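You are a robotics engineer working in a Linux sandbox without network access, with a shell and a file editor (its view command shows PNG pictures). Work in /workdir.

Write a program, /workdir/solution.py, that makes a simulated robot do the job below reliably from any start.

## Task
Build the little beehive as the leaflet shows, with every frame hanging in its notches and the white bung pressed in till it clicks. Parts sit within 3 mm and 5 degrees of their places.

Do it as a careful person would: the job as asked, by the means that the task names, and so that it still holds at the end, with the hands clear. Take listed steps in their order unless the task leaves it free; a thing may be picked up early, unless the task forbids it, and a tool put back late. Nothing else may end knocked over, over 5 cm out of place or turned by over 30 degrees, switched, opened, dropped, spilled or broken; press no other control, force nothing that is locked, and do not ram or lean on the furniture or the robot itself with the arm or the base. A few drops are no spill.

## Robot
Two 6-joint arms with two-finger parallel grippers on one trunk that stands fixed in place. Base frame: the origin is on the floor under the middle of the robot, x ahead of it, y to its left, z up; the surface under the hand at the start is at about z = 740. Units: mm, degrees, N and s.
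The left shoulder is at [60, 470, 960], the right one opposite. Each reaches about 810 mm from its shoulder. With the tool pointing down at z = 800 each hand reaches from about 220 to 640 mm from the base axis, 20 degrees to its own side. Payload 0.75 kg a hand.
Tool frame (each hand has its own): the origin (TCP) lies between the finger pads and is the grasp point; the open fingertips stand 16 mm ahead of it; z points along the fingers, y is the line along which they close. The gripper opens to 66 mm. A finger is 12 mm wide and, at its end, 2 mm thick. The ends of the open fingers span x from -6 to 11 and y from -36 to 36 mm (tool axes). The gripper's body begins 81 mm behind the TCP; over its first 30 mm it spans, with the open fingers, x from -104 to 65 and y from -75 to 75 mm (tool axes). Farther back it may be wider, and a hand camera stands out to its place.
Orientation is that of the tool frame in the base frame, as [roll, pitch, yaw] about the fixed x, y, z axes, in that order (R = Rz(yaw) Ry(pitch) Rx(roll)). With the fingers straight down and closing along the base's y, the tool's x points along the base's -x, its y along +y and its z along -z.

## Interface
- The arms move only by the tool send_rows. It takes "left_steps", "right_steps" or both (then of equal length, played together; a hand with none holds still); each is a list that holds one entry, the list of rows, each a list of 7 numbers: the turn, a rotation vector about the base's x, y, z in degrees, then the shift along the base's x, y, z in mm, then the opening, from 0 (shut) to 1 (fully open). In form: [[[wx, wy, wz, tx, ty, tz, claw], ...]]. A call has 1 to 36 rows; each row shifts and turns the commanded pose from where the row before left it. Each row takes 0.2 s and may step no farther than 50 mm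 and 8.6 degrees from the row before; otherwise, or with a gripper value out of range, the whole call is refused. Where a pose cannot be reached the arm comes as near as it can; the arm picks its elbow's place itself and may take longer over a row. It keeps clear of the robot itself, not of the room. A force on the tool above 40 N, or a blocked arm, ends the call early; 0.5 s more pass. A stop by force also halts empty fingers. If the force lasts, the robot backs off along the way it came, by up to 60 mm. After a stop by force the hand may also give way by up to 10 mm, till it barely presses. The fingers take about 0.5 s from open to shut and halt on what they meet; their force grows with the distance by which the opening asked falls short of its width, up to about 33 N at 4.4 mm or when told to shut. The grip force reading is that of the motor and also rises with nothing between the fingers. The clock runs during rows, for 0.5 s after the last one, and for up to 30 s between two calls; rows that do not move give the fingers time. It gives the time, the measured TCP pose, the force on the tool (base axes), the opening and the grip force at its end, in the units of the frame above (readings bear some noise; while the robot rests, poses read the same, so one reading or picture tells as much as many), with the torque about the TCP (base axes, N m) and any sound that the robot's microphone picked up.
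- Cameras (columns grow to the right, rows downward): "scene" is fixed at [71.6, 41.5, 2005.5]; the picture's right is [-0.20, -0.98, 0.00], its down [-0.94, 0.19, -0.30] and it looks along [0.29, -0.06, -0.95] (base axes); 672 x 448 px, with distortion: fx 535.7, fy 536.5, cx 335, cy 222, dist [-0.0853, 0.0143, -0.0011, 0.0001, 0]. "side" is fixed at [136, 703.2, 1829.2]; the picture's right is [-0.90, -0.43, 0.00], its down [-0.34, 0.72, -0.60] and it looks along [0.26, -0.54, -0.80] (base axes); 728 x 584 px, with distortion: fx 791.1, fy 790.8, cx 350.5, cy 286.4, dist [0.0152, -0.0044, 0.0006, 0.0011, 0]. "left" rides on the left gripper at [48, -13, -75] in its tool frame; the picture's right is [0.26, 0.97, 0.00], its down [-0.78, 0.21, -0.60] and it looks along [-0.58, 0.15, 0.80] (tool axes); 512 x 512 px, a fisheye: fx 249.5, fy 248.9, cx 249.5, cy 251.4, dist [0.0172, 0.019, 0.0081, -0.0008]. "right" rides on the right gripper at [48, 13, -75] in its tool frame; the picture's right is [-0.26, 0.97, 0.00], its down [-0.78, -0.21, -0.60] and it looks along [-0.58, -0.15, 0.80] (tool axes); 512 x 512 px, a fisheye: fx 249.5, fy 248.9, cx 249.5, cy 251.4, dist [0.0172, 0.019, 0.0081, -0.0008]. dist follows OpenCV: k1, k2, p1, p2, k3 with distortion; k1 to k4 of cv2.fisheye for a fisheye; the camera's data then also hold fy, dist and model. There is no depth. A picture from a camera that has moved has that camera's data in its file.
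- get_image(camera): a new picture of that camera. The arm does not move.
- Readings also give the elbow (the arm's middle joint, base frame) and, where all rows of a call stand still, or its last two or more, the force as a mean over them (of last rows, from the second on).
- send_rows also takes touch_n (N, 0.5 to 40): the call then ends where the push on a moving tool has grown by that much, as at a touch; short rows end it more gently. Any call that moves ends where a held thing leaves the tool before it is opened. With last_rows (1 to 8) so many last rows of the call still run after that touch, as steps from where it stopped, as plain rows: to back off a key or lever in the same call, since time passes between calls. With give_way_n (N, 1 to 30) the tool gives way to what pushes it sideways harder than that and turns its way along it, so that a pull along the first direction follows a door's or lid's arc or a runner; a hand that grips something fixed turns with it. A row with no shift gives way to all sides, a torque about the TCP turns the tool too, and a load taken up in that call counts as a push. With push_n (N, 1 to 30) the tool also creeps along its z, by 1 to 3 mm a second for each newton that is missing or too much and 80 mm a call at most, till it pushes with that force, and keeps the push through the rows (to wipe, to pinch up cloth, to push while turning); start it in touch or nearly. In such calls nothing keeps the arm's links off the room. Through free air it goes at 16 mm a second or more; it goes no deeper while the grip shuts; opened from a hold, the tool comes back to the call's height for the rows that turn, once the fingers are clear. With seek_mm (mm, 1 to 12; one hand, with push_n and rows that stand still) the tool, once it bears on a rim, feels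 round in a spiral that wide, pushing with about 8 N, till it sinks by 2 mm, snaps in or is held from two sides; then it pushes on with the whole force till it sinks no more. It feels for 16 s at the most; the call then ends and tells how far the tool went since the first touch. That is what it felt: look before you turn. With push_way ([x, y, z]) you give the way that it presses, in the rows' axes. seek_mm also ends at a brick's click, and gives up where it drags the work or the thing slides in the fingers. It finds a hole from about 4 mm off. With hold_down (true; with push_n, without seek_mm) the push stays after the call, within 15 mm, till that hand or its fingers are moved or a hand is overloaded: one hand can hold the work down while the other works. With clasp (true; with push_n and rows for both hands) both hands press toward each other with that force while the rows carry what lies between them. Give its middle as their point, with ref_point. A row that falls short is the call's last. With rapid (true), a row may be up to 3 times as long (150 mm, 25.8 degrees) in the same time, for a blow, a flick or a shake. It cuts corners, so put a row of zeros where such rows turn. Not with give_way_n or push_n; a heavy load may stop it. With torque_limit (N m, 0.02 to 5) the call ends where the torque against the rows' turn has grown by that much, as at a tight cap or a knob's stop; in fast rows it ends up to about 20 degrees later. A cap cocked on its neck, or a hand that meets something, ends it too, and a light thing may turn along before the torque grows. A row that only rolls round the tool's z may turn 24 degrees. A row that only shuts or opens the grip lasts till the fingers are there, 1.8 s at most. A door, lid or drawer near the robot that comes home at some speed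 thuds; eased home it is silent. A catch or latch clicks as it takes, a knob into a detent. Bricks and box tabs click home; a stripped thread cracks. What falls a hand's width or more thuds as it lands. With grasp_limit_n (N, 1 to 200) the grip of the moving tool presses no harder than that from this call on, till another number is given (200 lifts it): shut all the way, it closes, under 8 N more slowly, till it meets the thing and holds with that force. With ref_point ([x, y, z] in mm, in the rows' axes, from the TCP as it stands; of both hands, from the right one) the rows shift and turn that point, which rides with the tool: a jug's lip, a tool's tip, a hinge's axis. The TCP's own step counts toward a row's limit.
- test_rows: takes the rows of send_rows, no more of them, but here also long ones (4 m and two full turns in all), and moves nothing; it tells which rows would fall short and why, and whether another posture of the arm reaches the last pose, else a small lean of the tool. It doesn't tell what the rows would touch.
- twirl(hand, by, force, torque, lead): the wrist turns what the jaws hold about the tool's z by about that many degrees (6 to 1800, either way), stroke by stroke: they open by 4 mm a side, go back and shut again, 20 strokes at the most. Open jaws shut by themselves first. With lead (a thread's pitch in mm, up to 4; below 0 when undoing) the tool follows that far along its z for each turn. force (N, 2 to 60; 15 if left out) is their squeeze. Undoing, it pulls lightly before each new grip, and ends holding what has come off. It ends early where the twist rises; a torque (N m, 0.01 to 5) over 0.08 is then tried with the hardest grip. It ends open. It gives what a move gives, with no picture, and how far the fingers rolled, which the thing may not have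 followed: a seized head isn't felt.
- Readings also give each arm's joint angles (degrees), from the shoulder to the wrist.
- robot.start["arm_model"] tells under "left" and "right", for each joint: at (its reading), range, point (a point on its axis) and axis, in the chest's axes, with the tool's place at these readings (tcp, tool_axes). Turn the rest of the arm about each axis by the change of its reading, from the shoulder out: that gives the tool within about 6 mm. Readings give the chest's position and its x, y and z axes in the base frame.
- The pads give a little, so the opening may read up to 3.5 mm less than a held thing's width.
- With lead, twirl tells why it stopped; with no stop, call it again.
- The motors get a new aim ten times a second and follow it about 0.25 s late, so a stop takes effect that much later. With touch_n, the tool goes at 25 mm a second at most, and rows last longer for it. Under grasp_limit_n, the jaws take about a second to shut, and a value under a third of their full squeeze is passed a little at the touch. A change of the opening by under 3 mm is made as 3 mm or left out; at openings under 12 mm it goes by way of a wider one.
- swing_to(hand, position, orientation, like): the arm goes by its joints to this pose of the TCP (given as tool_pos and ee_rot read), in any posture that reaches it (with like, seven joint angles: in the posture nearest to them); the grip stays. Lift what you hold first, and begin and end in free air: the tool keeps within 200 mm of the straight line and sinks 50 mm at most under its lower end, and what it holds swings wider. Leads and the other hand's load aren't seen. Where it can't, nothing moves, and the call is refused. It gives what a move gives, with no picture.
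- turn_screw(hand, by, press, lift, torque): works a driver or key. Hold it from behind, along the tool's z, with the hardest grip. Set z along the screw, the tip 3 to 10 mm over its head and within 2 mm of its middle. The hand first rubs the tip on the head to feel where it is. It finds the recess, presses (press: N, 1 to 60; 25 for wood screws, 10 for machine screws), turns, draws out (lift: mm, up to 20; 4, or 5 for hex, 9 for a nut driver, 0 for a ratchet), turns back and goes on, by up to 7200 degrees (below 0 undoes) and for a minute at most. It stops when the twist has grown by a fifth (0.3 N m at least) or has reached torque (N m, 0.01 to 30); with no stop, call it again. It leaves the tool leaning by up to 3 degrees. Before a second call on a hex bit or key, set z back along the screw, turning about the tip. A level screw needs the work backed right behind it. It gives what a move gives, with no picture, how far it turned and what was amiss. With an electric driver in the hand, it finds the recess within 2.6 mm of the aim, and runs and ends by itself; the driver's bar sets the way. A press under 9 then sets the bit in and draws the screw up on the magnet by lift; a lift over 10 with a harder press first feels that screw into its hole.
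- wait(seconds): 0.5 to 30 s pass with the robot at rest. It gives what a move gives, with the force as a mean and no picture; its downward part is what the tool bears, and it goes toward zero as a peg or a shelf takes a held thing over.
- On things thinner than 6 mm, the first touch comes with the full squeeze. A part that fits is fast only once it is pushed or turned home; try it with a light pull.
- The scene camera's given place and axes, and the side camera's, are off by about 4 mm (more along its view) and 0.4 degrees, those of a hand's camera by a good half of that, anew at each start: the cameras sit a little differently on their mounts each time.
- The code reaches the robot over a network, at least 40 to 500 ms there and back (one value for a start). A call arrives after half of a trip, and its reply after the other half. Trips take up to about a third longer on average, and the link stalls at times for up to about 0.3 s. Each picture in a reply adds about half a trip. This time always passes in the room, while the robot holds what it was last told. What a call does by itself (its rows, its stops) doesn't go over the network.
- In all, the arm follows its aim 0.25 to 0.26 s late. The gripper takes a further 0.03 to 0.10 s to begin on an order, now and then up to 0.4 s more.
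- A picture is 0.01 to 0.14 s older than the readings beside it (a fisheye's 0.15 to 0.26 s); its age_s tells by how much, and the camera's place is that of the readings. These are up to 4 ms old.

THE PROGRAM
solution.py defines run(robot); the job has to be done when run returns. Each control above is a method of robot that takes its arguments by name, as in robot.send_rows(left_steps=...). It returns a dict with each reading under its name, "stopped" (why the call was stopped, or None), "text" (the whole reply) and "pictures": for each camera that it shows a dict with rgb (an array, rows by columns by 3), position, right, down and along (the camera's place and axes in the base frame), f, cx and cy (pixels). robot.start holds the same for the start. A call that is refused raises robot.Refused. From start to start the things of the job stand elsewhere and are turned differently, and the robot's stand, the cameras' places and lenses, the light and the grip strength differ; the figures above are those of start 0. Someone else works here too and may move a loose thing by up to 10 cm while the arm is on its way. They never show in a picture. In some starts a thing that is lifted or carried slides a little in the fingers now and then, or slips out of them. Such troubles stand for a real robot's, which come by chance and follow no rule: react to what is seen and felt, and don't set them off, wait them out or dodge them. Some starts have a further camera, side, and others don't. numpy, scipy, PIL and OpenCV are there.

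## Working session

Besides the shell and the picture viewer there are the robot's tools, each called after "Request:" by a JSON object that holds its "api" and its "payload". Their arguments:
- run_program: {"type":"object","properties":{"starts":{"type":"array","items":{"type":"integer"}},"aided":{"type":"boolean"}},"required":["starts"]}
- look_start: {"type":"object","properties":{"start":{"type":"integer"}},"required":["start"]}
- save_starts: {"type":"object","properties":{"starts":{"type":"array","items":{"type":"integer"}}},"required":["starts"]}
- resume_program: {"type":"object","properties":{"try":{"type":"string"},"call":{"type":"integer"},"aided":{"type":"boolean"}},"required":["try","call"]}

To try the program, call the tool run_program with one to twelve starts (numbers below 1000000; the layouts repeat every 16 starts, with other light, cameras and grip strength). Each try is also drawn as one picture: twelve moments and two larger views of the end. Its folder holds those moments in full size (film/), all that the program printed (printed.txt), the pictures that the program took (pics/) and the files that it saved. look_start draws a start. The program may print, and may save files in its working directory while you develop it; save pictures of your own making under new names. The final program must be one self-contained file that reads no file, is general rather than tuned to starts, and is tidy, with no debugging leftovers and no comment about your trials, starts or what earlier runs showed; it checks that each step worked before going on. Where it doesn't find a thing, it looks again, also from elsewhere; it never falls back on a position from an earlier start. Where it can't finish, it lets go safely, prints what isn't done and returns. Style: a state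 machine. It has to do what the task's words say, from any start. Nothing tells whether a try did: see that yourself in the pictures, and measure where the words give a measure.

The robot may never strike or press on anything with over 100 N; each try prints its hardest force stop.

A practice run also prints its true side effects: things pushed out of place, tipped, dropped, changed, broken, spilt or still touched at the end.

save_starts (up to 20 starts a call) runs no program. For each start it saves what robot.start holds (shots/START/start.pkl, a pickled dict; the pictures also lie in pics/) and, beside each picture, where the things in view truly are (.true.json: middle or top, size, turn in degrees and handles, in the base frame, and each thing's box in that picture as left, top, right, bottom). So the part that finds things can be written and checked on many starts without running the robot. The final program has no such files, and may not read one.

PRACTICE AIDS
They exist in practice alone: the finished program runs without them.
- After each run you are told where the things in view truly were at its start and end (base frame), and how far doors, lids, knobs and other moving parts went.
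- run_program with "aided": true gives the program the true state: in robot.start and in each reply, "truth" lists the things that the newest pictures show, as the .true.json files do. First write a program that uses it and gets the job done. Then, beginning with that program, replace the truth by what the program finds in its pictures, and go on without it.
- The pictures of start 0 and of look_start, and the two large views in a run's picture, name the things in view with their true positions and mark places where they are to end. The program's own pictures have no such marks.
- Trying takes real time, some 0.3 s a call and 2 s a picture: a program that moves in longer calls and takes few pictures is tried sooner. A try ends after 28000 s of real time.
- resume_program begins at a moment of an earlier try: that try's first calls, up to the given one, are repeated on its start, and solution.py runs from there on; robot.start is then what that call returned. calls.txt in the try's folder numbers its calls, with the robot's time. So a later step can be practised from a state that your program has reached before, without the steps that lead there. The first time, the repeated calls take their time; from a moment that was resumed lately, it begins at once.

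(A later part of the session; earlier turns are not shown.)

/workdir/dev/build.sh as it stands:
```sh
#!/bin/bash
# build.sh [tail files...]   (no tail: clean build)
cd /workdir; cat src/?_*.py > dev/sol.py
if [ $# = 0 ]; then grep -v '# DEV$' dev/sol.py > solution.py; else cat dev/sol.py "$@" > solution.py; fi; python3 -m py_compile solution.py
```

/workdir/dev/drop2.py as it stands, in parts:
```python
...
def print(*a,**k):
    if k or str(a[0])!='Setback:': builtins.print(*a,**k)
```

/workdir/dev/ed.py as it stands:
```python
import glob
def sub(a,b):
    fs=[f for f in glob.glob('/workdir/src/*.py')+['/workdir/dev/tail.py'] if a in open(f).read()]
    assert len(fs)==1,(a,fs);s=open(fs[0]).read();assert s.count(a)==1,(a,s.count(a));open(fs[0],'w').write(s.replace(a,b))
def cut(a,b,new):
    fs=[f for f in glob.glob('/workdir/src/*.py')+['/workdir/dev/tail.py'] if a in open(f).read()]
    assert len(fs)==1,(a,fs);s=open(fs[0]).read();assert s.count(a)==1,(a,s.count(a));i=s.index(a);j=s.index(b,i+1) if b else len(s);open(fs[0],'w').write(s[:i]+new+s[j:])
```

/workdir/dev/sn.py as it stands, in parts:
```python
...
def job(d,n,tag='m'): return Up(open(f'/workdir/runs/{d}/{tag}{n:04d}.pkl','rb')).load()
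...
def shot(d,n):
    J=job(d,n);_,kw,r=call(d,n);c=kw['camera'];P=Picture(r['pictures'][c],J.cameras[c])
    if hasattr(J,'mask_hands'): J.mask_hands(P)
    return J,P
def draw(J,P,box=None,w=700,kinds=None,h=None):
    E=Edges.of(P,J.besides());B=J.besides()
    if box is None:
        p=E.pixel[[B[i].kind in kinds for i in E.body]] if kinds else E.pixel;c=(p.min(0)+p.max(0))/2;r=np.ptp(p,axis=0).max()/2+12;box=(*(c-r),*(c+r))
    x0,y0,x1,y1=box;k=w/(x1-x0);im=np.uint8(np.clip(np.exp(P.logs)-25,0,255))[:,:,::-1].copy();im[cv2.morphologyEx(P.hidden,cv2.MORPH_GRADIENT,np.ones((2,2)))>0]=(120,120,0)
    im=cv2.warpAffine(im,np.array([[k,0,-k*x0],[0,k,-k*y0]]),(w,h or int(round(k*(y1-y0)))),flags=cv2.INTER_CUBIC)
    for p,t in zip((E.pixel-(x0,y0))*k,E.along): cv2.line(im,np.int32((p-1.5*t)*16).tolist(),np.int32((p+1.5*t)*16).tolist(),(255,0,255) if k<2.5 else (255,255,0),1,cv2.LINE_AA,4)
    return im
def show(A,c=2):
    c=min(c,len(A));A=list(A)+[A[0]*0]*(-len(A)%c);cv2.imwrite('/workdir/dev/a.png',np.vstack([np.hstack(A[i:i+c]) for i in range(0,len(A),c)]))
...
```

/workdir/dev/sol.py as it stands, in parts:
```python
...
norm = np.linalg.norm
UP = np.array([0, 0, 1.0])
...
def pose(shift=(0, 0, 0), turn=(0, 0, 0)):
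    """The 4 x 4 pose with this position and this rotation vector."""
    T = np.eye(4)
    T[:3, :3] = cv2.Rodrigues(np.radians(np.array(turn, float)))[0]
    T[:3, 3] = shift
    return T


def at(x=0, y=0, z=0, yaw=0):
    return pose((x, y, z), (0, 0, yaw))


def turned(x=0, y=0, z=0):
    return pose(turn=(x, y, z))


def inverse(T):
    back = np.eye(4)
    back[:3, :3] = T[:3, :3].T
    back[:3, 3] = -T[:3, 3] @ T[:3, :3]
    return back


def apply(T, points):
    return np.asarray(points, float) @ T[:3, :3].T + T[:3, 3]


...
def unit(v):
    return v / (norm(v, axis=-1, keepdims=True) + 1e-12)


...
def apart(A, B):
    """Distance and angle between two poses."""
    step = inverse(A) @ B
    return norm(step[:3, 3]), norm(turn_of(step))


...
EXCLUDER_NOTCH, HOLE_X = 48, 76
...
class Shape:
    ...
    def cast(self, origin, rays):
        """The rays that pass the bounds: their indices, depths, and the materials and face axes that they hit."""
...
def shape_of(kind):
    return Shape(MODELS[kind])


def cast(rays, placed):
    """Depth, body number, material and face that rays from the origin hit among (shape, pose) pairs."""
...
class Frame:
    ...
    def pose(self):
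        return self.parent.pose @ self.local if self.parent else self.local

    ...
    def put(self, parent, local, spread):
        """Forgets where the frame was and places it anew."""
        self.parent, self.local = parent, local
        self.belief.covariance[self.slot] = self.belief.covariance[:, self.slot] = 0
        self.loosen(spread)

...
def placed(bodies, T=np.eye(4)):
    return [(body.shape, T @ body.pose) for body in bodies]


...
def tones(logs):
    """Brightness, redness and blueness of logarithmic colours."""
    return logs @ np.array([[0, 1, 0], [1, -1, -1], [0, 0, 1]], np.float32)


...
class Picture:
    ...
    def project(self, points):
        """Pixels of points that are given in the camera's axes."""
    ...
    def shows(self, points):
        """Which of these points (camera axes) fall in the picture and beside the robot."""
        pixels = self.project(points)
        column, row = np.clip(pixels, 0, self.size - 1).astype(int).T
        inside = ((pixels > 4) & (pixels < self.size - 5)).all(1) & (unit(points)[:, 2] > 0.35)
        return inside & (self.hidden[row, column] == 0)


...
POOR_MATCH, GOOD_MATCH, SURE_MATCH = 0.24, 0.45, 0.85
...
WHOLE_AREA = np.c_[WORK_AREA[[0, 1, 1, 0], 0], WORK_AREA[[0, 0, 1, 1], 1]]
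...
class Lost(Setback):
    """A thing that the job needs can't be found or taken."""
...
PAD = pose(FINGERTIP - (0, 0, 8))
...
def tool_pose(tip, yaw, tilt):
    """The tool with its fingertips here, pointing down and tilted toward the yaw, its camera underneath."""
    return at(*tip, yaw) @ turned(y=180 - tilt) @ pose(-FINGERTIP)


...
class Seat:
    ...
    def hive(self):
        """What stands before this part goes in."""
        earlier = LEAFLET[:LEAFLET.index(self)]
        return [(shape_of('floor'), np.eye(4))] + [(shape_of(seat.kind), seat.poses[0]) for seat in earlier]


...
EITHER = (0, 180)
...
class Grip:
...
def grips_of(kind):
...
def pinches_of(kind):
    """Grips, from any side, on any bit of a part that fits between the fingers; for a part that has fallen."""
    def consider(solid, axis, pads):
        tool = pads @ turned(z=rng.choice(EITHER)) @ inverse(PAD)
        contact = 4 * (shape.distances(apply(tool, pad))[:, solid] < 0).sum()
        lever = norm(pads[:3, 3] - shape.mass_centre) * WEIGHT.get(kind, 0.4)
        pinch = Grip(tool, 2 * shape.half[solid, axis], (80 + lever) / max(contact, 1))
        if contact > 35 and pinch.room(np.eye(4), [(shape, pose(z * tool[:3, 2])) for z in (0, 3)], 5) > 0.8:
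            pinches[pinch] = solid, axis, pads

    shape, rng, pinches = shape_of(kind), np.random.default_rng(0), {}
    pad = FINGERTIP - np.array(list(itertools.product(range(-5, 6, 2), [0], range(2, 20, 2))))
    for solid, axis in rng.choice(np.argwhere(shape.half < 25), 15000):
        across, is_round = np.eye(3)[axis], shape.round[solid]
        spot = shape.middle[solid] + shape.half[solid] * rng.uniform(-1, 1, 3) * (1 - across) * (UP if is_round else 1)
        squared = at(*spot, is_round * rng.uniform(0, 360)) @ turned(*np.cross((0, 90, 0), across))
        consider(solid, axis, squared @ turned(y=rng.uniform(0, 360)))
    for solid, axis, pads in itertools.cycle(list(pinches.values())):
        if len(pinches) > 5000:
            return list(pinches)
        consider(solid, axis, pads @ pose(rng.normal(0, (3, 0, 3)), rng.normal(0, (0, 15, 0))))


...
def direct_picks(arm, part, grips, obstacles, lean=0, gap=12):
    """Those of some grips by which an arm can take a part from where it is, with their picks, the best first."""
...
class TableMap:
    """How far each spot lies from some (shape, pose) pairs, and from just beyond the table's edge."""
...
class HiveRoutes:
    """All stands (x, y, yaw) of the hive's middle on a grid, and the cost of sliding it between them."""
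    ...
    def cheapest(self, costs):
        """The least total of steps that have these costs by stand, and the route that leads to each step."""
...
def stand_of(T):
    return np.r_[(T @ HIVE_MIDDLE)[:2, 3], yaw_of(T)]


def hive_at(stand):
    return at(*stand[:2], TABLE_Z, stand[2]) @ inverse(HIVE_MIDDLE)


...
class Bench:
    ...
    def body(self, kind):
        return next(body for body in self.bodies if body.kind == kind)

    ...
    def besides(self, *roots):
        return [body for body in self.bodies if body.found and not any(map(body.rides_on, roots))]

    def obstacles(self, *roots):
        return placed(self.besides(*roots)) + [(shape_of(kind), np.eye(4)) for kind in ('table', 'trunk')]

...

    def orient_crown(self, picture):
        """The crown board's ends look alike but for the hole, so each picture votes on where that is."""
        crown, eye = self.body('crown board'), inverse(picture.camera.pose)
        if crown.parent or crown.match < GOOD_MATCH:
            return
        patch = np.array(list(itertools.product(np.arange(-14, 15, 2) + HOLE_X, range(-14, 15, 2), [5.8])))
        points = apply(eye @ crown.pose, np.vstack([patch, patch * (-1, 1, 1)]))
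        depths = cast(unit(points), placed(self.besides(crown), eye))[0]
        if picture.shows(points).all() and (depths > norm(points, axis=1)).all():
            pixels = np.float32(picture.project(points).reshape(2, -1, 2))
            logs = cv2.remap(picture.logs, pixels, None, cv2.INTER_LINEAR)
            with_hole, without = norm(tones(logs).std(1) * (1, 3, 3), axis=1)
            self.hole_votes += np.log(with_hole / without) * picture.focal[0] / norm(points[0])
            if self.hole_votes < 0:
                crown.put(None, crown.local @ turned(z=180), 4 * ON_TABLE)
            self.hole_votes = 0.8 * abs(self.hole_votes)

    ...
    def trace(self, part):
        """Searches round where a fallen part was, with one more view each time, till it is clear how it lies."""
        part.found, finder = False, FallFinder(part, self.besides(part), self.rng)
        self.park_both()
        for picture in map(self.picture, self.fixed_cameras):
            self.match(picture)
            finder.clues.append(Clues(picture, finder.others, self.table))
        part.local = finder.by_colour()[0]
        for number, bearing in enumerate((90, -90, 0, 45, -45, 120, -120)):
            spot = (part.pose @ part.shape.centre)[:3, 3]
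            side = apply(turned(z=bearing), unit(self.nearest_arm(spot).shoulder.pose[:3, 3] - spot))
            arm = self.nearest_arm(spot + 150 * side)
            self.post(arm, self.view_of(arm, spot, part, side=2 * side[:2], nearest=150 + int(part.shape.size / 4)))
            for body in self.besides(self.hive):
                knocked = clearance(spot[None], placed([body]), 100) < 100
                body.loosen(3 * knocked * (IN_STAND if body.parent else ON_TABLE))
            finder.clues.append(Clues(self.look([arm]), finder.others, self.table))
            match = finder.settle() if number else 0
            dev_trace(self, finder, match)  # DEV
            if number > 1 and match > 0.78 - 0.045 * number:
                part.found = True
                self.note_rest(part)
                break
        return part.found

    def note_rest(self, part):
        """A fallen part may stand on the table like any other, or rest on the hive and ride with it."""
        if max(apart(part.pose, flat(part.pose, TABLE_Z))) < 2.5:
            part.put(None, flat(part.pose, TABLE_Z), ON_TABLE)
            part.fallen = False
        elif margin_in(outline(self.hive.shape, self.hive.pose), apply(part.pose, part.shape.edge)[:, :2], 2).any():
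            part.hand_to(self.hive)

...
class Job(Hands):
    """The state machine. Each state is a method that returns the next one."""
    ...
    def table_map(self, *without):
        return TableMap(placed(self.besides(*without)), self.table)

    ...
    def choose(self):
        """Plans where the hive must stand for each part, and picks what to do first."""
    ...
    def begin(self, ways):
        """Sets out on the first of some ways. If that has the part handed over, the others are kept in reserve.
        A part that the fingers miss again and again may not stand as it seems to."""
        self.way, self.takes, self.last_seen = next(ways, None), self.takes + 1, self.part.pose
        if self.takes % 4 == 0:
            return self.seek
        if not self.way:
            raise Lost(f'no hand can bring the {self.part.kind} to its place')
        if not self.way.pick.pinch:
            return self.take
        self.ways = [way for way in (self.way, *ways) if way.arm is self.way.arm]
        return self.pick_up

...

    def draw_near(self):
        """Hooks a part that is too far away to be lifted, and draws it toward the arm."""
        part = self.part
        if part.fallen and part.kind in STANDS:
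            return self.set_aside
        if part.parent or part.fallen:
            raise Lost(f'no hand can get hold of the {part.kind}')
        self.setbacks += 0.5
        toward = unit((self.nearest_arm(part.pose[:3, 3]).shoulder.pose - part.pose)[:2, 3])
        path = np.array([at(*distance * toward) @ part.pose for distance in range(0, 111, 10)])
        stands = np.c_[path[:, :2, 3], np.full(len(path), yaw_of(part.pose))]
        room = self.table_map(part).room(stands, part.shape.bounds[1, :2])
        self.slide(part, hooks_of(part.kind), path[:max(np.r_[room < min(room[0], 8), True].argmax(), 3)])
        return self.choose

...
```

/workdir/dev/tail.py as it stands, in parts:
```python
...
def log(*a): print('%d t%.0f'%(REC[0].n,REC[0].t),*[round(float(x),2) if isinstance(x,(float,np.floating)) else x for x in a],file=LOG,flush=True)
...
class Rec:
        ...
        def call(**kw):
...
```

```bash
cd /workdir/dev; export OMP_NUM_THREADS=1 OPENBLAS_NUM_THREADS=1; python3 - <<'E'
from ed import *
cut("    def orient_crown(self, picture):","            self.hole_votes += np.log",'''    def mottle(self, picture, body, patches):
        """How uneven the colour is in each of some patches of points on a body; nothing if any is hidden."""
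        eye = inverse(picture.camera.pose)
        points = apply(eye @ body.pose, np.vstack(patches))
        depths = cast(unit(points), placed(self.besides(body), eye))[0]
        if not picture.shows(points).all() or (depths <= norm(points, axis=1)).any():
            return []
        pixels = np.float32(picture.project(points).reshape(len(patches), -1, 2))
        return list(norm(tones(cv2.remap(picture.logs, pixels, None, cv2.INTER_LINEAR)).std(1) * (1, 3, 3), axis=1))

    def orient_feeder(self, pictures):
        """A fallen feeder's top and bottom have the same outline, but only the top has a bar that stands out."""
        feeder, votes = self.body('feeder'), 0
        height = feeder.shape.bounds[1, 2]
        for picture, (side, z) in itertools.product(pictures, ((-1, 0), (1, height))):
            facing = side * unit((inverse(feeder.pose @ at(z=z)) @ picture.camera.pose)[:3, 3])[2]
            if facing > 0.2 and picture.fisheye:
                strips = [[(x, y, z) for y in range(-20, 21, 2)] for x in (-8, 0, 8)]
                votes += side * facing * sum(np.log(mottle / 0.13) for mottle in self.mottle(picture, feeder, strips))
                log('VOTE', side, facing, np.array(self.mottle(picture, feeder, strips)) * 100)  # DEV
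        if votes < 0:
            feeder.put(None, feeder.pose @ pose(height * UP, (180, 0, 0)), feeder.shape.tumble)

    def orient_crown(self, picture):
        """The crown board's ends look alike but for the hole, so each picture votes on where that is."""
        crown = self.body('crown board')
        if crown.parent or crown.match < GOOD_MATCH:
            return
        patch = np.array(list(itertools.product(np.arange(-14, 15, 2) + HOLE_X, range(-14, 15, 2), [5.8])))
        ends = self.mottle(picture, crown, [patch, patch * (-1, 1, 1)])
        if ends:
''')
sub("np.log(with_hole / without) * picture.focal[0] / norm(points[0])","np.log(ends[0] / ends[1]) * picture.focal[0] / apart(picture.camera.pose, crown.pose)[0]")
sub("""                part.found = True
                self.note_rest(part)""","""                part.found = True
                if part.kind == 'feeder':
                    self.orient_feeder([clues.picture for clues in finder.clues])
                self.note_rest(part)""")
E
./build.sh dev/tail.py; cat > ov3.py <<'E'
from sn import *
S.log=print
for d,e in (('053_start35',509),('053_start47',428),('053_start47',478),('053_start47',494),('046_start9',490)):
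    try: T=job(d,e,{478:'pick_up',494:'take'}.get(e,'choose')).body('feeder').pose;print(d,e,T[:3,2])
    except OSError: continue
    for n in range(e-9,e):
        if call(d,n+1)[0]!='get_image': continue
        J,P=shot(d,n+1);f=J.body('feeder');f.local=T;J.orient_feeder([P])
J=job('053_start35',509,'choose');f=J.body('feeder');T=f.pose;c=at(*(T@f.shape.centre)[:3,3])
for yaw in range(0,360,30):
    t=time.process_time();f.local=c@turned(z=yaw)@inverse(c)@T
    print(yaw,f.pose[:3,2],[len(list(itertools.islice(direct_picks(a,f,pinches_of('feeder'),J.obstacles(f)),100))) for a in J.arms],[len(list(direct_picks(a,f,grips_of('feeder'),J.obstacles(f)))) for a in J.arms],round(time.process_time()-t,1))
E
python3 ov3.py
```

```text
053_start35 509 [1.0 0.2 0.0]
VOTE -1 0.26892418629491643 [64.2 49.7 31.6]
VOTE -1 0.47488405028752895 [51.6 51.4 43.8]
053_start47 428 [-0.8  0.5  0.0]
VOTE -1 0.5308612675608112 [73.6 55.1 23.3]
VOTE 1 0.55886954574919 [ 5.8  9.6 10.0]
053_start47 478 [-0.8  0.6  0.0]
VOTE -1 0.47661123056991705 [59.7 48.0 24.2]
VOTE 1 0.6788974180726491 [4.5 6.5 8.2]
053_start47 494 [ 0.8 -0.6  0.0]
VOTE 1 0.5641601954404485 [19.2 49.2 68.0]
VOTE -1 0.7268954580044019 [7.8 4.8 6.3]
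046_start9 490 [-0.0 -0.0  1.0]
VOTE 1 0.4045572630060222 [ 94.2 101.2  82.0]
VOTE 1 0.4082585493569229 [31.8 49.8 53.2]
VOTE 1 0.43933475779775893 [47.5 58.2 66.5]
0 [1.0 0.2 0.0] [0, 0] [0, 0] 7.4
30 [0.7 0.7 0.0] [0, 0] [0, 0] 0.0
60 [0.3 0.9 0.0] [0, 0] [0, 0] 0.0
90 [-0.2  1.0  0.0] [0, 0] [0, 0] 0.4
120 [-0.7  0.7  0.0] [0, 0] [0, 0] 1.4
150 [-0.9  0.3  0.0] [0, 0] [0, 0] 0.2
180 [-1.0 -0.2  0.0] [0, 0] [0, 0] 0.1
210 [-0.7 -0.7  0.0] [0, 0] [0, 0] 1.2
240 [-0.3 -0.9  0.0] [0, 0] [0, 0] 3.2
270 [ 0.2 -1.0  0.0] [0, 1] [0, 0] 3.5
300 [ 0.7 -0.7  0.0] [0, 0] [0, 0] 1.4
330 [ 0.9 -0.3  0.0] [0, 2] [0, 0] 0.1
```

```bash
cd /workdir/dev; export OMP_NUM_THREADS=1 OPENBLAS_NUM_THREADS=1; python3 - <<'E'
from ed import *
sub("mottle / 0.13","mottle / 0.18")
sub("""    for solid, axis, pads in itertools.cycle(list(pinches.values())):
""","""    if kind == 'feeder':        # on its side, it offers little but a slanting pinch on its bar
        for x, z, tilt in rng.uniform((0, 76, 30), (10, 83, 62), (1500, 3)):
            consider(4, 1, turned(z=rng.choice(EITHER)) @ tool_pose((x, 0, z), 0, tilt) @ PAD)
    for solid, axis, pads in itertools.cycle(list(pinches.values())):
""")
E
./build.sh dev/tail.py; cat > ov4.py <<'E'
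from sn import *
S.log=lambda *a:0;S.dev_plan=lambda *a:0
P=pinches_of('feeder');print(len(P),collections.Counter((int(np.degrees(np.arccos(-p.tool[2,2]))//6*6),bool(p.tool[2,0]<0)) for p in P if 11<p.width<12))
J=job('053_start35',509,'choose');f=J.body('feeder');T=f.pose;c=at(*(T@f.shape.centre)[:3,3]);J.looked_in=False;Job.review=lambda s:0
free=[(shape_of(k),np.eye(4)) for k in('table','trunk')]
for yaw in range(0,360,30):
    t=time.process_time();f.local=c@turned(z=yaw)@inverse(c)@T;J.takes=0;J.setbacks=0
    try:
        s=J.choose();o=[s.__name__]
        while s.__name__ in('draw_near','set_aside'): s=s();o.append(s.__name__)
        o.append((J.way.arm.side,round(J.way.cost,1)))
    except Setback as e: o=str(e)
    print(yaw,f.pose[:3,2],[[len(list(itertools.islice(direct_picks(a,f,P,ob),100))) for a in J.arms] for ob in(free,J.obstacles(f))],o,round(time.process_time()-t,1))
E
python3 ov4.py
```

```text
5001 Counter({(30, True): 381, (36, True): 375, (42, True): 335, (24, True): 314, (18, True): 247, (30, False): 217, (12, True): 207, (24, False): 204, (18, False): 201, (48, True): 195, (6, True): 151, (12, False): 147, (6, False): 137, (0, True): 136, (0, False): 124, (36, False): 121, (54, True): 86, (42, False): 80, (60, True): 20, (48, False): 8})
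0 [1.0 0.2 0.0] [[0, 100], [0, 1]] ['draw_near', 'set_aside', 'take', ('right', np.float64(4.1))] 16.4
30 [0.7 0.7 0.0] [[0, 76], [0, 0]] no hand can bring the feeder to its place 1.3
60 [0.3 0.9 0.0] [[0, 100], [0, 0]] no hand can bring the feeder to its place 6.3Traceback (most recent call last):
  File "/workdir/dev/ov4.py", line 11, in <module>
    o.append((J.way.arm.side,round(J.way.cost,1)))
              ^^^^^^^^^
AttributeError: 'NoneType' object has no attribute 'arm'
```

```bash
cd /workdir/dev; export OMP_NUM_THREADS=1 OPENBLAS_NUM_THREADS=1; sed -i 's/o.append((J.way.arm.side,round(J.way.cost,1)))/o.append(J.way and (J.way.arm.side,round(float(J.way.cost),1)))/' ov4.py; python3 ov4.py | tail -12; python3 - <<'E'
from sn import *
J,P=shot('053_start35',501);A=[draw(J,P,w=500,kinds=['floor','crown board','roof','feeder'],h=500)]
J,P=shot('053_start35',509);A.append(draw(J,P,(0,0,512,512),w=500));show(A)
E
```

```text
0 [1.0 0.2 0.0] [[0, 100], [0, 1]] ['draw_near', 'set_aside', 'take', ('right', 4.1)] 15.6
30 [0.7 0.7 0.0] [[0, 76], [0, 0]] no hand can bring the feeder to its place 1.3
60 [0.3 0.9 0.0] [[0, 100], [0, 0]] no hand can bring the feeder to its place 6.0
90 [-0.2  1.0  0.0] [[100, 100], [0, 0]] ['slide_hive', None] 18.2
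120 [-0.7  0.7  0.0] [[100, 100], [0, 0]] ['slide_hive', None] 8.3
150 [-0.9  0.3  0.0] [[0, 26], [0, 26]] ['draw_near', 'set_aside', 'take', ('right', 3.6)] 3.5
180 [-1.0 -0.2  0.0] [[0, 9], [0, 9]] ['draw_near', 'set_aside', 'take', ('right', 4.4)] 2.6
210 [-0.7 -0.7  0.0] [[0, 0], [0, 0]] no hand can bring the feeder to its place 2.8
240 [-0.3 -0.9  0.0] [[0, 100], [0, 100]] ['draw_near', 'set_aside', 'take', ('right', 3.0)] 9.8
270 [ 0.2 -1.0  0.0] [[0, 100], [0, 11]] ['pick_up', ('left', 6.0)] 7.7
300 [ 0.7 -0.7  0.0] [[0, 100], [0, 11]] ['draw_near', 'set_aside', 'take', ('right', 2.5)] 8.4
330 [ 0.9 -0.3  0.0] [[0, 100], [0, 100]] ['draw_near', 'set_aside', 'take', ('right', 1.8)] 3.5
```

View /workdir/dev/a.png

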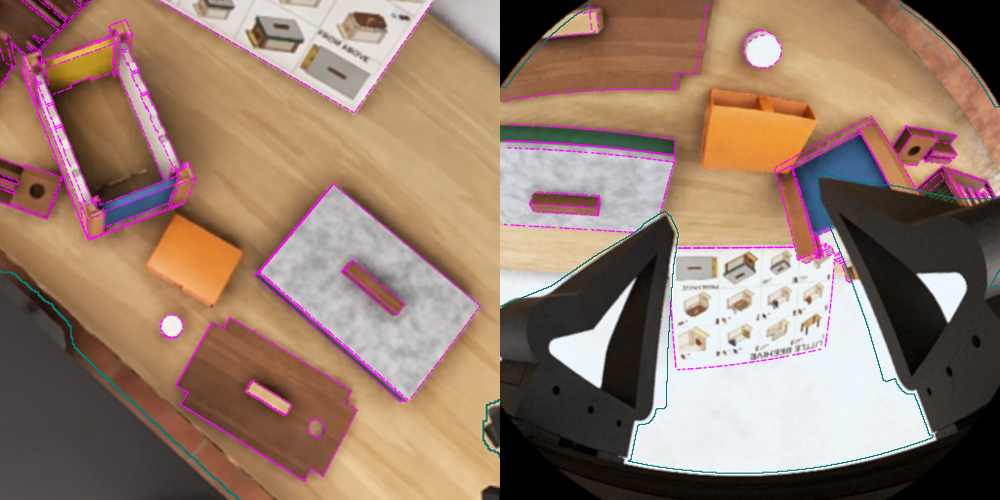

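```bash
cd /workdir/dev; export OMP_NUM_THREADS=1 OPENBLAS_NUM_THREADS=1; python3 - <<'E'
from ed import *
sub("""            raise Lost(f'no hand can bring the {self.part.kind} to its place')
""","""            return self.back_away
""")
sub('''    def draw_near(self):
''','''    def back_away(self):
        """Gives the hands room round a fallen part by sliding the hive away from it."""
        routes = HiveRoutes(self.table_map(self.hive), stand_of(self.hive.pose))
        room = TableMap(placed([self.part]), WHOLE_AREA).room(routes.stands, routes.HALF)
        _, self.routes = routes.cheapest([np.maximum(120 - room, 0) / 8])
        if len(self.routes[0]) == 1 or self.part.parent or not self.part.fallen:
            raise Lost(f'no hand can bring the {self.part.kind} to its place')
        return self.slide_hive

    def draw_near(self):
''')
E
./build.sh dev/tail.py; ls ../runs/053_start35/seek* ; grep "== take feeder" ../runs/050_start296/log.txt | cut -c1-60; cat > ov5.py <<'E'
from sn import *
S.log=lambda *a:0;S.dev_plan=lambda *a:0
J=job('050_start296',int(sys.argv[1]),'take');f=J.body('feeder');J.looked_in=False;J.truings=collections.Counter();Job.review=lambda s:0
J.hive.local=hive_at((520,66,-103));f.local=at(408,-117,756.6,-13)@turned(y=90)@inverse(f.shape.centre);f.fallen=True
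for i in range(3):
    J.takes=0;s=J.choose();o=[s.__name__]
    while s.__name__ in('draw_near','set_aside','back_away'): s=s();o.append(s.__name__)
    print(o,J.way and (J.way.arm.side,J.way.cost),J.routes[0][-1])
    if s.__name__!='slide_hive': break
    J.hive.local=hive_at(J.routes[0][-1])
E
python3 ov5.py $(grep -m1 "== take feeder" ../runs/050_start296/log.txt | cut -d' ' -f1)
```

```text
../runs/053_start35/seek0050.pkl
../runs/053_start35/seek0498.pkl
351 t718 == take feeder right grip [ 3.1  0.0 89.4] tilt 30 
['draw_near', 'set_aside', 'back_away', 'slide_hive'] None [650.0 -54.0 -88.0]Traceback (most recent call last):
  File "/workdir/dev/ov5.py", line 7, in <module>
    while s.__name__ in('draw_near','set_aside','back_away'): s=s();o.append(s.__name__)
                                                                ~^^
  File "/workdir/solution.py", line 2485, in back_away
    raise Lost(f'no hand can bring the {self.part.kind} to its place')
solution.Lost: no hand can bring the feeder to its place
```

```bash
cd /workdir; ls; ls src dev; wc -l src/*.py; cat dev/build.sh; cat dev/resume.txt
```

```text
__pycache__
dev
pics
runs
shots
solution.py
src
start0
dev:
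a.png
b.png
b1.py
b2.py
ba.pkl
bak
bg.py
bi.py
bu.py
build.sh
bw.py
c1.py
chaos.py
chaos2.py
ck.py
co.npy
co.py
co2.py
cq.py
cr.py
cr2.py
d1.py
d2.py
d3.py
d4.py
dr.py
dr0.py
dr2.py
dr3.py
dr4.py
dr5.py
drop2.py
drops
drops.py
e1.py
e2.py
e3.py
e4.py
e5.py
e6.py
ed.py
ev
f1.py
f2.py
f50.txt
f57.txt
fin.py
fin2.py
fit0.py
fr.py
fr2.py
fr3.py
g1.py
g2.py
g3.py
g4.py
geo0.py
gl
hang.py
hull.npy
jl
k1.py
k2.py
kin.py
l1.py
lat.py
lat2.py
lg
lk
log.txt
m0.png
m1.png
m2.py
mk.py
mo.png
mo.py
mod0.py
mont.py
mot0.py
mv.py
of.py
of2.py
of3.py
ov.py
ov2.py
ov3.py
ov4.py
ov5.py
p1.py
p2.py
params.json
pk.py
pl.py
plot.py
probe.py
q1.py
q2.py
r1.py
r10.py
r2.py
r3.py
r4.py
r5.py
r6.py
r7.py
r8.py
r9.py
rc.py
rec.py
resume.txt
rp.py
rs
rt.py
rw.py
sh.py
sim.py
sl.py
slice.py
sm.py
sn.py
sol.py
sp.py
st.py
st2.py
stress.py
stress2.py
t.py
t1.py
t2.py
t3.py
t4.py
t5.py
t6.py
tab.py
tail.py
tr.py
tr2.py
tu.py
tu2.py
tu3.py
v.py
v301.png
v311.png
v312.png
w1.py
w2.py
w3.py
w4.py
w5.py
w6.py
z.py
zoom.py

src:
a_base.py
b_kit.py
c_belief.py
d_sight.py
e_find.py
f_arm.py
g_grips.py
h_plan.py
i_bench.py
j_hands.py
k_job.py
    89 src/a_base.py
   197 src/b_kit.py
   165 src/c_belief.py
   314 src/d_sight.py
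   285 src/e_find.py
   276 src/f_arm.py
   235 src/g_grips.py
   172 src/h_plan.py
   377 src/i_bench.py
   191 src/j_hands.py
   533 src/k_job.py
  2834 total
#!/bin/bash
# build.sh [tail files...]   (no tail: clean build)
cd /workdir; cat src/?_*.py > dev/sol.py
if [ $# = 0 ]; then grep -v '# DEV$' dev/sol.py > solution.py; else cat dev/sol.py "$@" > solution.py; fi; python3 -m py_compile solution.py
052_start26/choose0734
JOB[0]=J;J.looked_in=False;J.truings=collections.Counter();dev_loose(J);Job.take=lambda s:None
```

```bash
cd /workdir; diff -r dev/bak/src_056 src
```

```text
diff -r dev/bak/src_056/g_grips.py src/g_grips.py
54a55,57
> # The excluder's plate goes between the side walls corner first too; it leans round its top bar.
> BETWEEN_WALLS = [in_air(112, 1.8, (7, 6)), in_air(88, 1.8, (8, 6)), in_air(87, 1.5, (11.7, 6)), in_air(70, 2, (4, 2)),
>                  in_air(48, 2.5), in_air(13, 0.9)]
63c66
<     Seat('excluder', at(EXCLUDER_NOTCH, 0, WALL_TOP), EITHER, [in_air(106, 1.2), in_air(70, 1.8), in_air(13, 0.9)],
---
>     Seat('excluder', at(EXCLUDER_NOTCH, 0, WALL_TOP, -90), (90, 270), BETWEEN_WALLS,
146a150,152
>     if kind == 'feeder':        # on its side, it offers little but a slanting pinch on its bar
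>         for x, z, tilt in rng.uniform((0, 76, 30), (10, 83, 62), (1500, 3)):
>             consider(4, 1, turned(z=rng.choice(EITHER)) @ tool_pose((x, 0, z), 0, tilt) @ PAD)
diff -r dev/bak/src_056/i_bench.py src/i_bench.py
103a104,126
>     def mottle(self, picture, body, patches):
>         """How uneven the colour is in each of some patches of points on a body; nothing if any is hidden."""
>         eye = inverse(picture.camera.pose)
>         points = apply(eye @ body.pose, np.vstack(patches))
>         depths = cast(unit(points), placed(self.besides(body), eye))[0]
>         if not picture.shows(points).all() or (depths <= norm(points, axis=1)).any():
>             return []
>         pixels = np.float32(picture.project(points).reshape(len(patches), -1, 2))
>         return list(norm(tones(cv2.remap(picture.logs, pixels, None, cv2.INTER_LINEAR)).std(1) * (1, 3, 3), axis=1))
> 
>     def orient_feeder(self, pictures):
>         """A fallen feeder's top and bottom have the same outline, but only the top has a bar that stands out."""
>         feeder, votes = self.body('feeder'), 0
>         height = feeder.shape.bounds[1, 2]
>         for picture, (side, z) in itertools.product(pictures, ((-1, 0), (1, height))):
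>             facing = side * unit((inverse(feeder.pose @ at(z=z)) @ picture.camera.pose)[:3, 3])[2]
>             if facing > 0.2 and picture.fisheye:
>                 strips = [[(x, y, z) for y in range(-20, 21, 2)] for x in (-8, 0, 8)]
>                 votes += side * facing * sum(np.log(mottle / 0.18) for mottle in self.mottle(picture, feeder, strips))
>                 log('VOTE', side, facing, np.array(self.mottle(picture, feeder, strips)) * 100)  # DEV
>         if votes < 0:
>             feeder.put(None, feeder.pose @ pose(height * UP, (180, 0, 0)), feeder.shape.tumble)
> 
106c129
<         crown, eye = self.body('crown board'), inverse(picture.camera.pose)
---
>         crown = self.body('crown board')
110,116c133,135
<         points = apply(eye @ crown.pose, np.vstack([patch, patch * (-1, 1, 1)]))
<         depths = cast(unit(points), placed(self.besides(crown), eye))[0]
<         if picture.shows(points).all() and (depths > norm(points, axis=1)).all():
<             pixels = np.float32(picture.project(points).reshape(2, -1, 2))
<             logs = cv2.remap(picture.logs, pixels, None, cv2.INTER_LINEAR)
<             with_hole, without = norm(tones(logs).std(1) * (1, 3, 3), axis=1)
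<             self.hole_votes += np.log(with_hole / without) * picture.focal[0] / norm(points[0])
---
>         ends = self.mottle(picture, crown, [patch, patch * (-1, 1, 1)])
>         if ends:
>             self.hole_votes += np.log(ends[0] / ends[1]) * picture.focal[0] / apart(picture.camera.pose, crown.pose)[0]
232a252,253
>                 if part.kind == 'feeder':
>                     self.orient_feeder([clues.picture for clues in finder.clues])
262c283
<     def view_of(self, arm, spot, root, keep_from=(), side=(0, 0), nearest=150, lowest=ABOVE_ALL):
---
>     def view_of(self, arm, spot, root, keep_from=(), side=(0, 0), nearest=150, lowest=ABOVE_ALL, slant=45):
271c292
<             views.append((distance / 100 + abs(tilt - 45) / 40 + askew + 0.5 * effort(arm.posture(T)), T))
---
>             views.append((distance / 100 + abs(tilt - slant) / 40 + askew + 0.5 * effort(arm.posture(T)), T))
diff -r dev/bak/src_056/j_hands.py src/j_hands.py
8a9
> JOLT = np.array([1, 2, 0, 0, 0, 1])
diff -r dev/bak/src_056/k_job.py src/k_job.py
24a25
>         self.looked_in = False
120c121
<                 for arm in self.arms for grip, pick in direct_picks(arm, part, grips, self.obstacles(part), gap=7)]
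---
>                 for arm in self.arms for grip, pick in direct_picks(arm, part, grips, self.obstacles(part), gap=6)]
150a152,153
>         if self.part.kind == 'crown board' and not self.part.parent and not self.looked_in:
>             return self.look_in
160c163
<             raise Lost(f'no hand can bring the {self.part.kind} to its place')
---
>             return self.back_away
169c172
<         self.setbacks += 0.5
---
>         self.setbacks, self.looked_in = self.setbacks + 0.5, False
174a178,186
>     def back_away(self):
>         """Gives the hands room round a fallen part by sliding the hive away from it."""
>         routes = HiveRoutes(self.table_map(self.hive), stand_of(self.hive.pose))
>         room = TableMap(placed([self.part]), WHOLE_AREA).room(routes.stands, routes.HALF)
>         _, self.routes = routes.cheapest([np.maximum(120 - room, 0) / 8])
>         if len(self.routes[0]) == 1 or self.part.parent or not self.part.fallen:
>             raise Lost(f'no hand can bring the {self.part.kind} to its place')
>         return self.slide_hive
> 
350a363,378
>     def look_in(self):
>         """Before the hive is closed, measures from above whether a jolt has shifted any of the loose parts."""
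>         self.looked_in, doubts = True, [Doubt(self.hive, 4 * ON_TABLE)]
>         for part in self.fitted.values():
>             if part.kind in LOOSE:
>                 part.loosen(JOLT if part.kind == 'feeder' else 2 * CREEP)
>                 doubts.append(Doubt(part, JOLT / 2, [at(y=-2.5), at(y=2.5)]))
>         for x, nearest in ((-30, 150), (HOLE_X, 170), (HOLE_X, 130)):
>             spot = apply(self.hive.pose, (x, 0, WALL_TOP))
>             arm = self.nearest_arm(spot)
>             self.park(self.other(arm))
>             self.post(arm, self.view_of(arm, spot, self.hive, nearest=nearest, slant=15))
>             self.look([arm], *doubts)
>             dev_loose(self)  # DEV
>         return self.choose
> 
354c382
<         self.truings[part] += 1
---
>         self.truings[part], self.looked_in = self.truings[part] + 1, False
360c388
<         for station in (in_air(3, 0.8), Station(0, 1)):
---
>         for station in [in_air(3, 0.8), Station(0, 1)][:1 if self.seat.least_slide else 2]:
```

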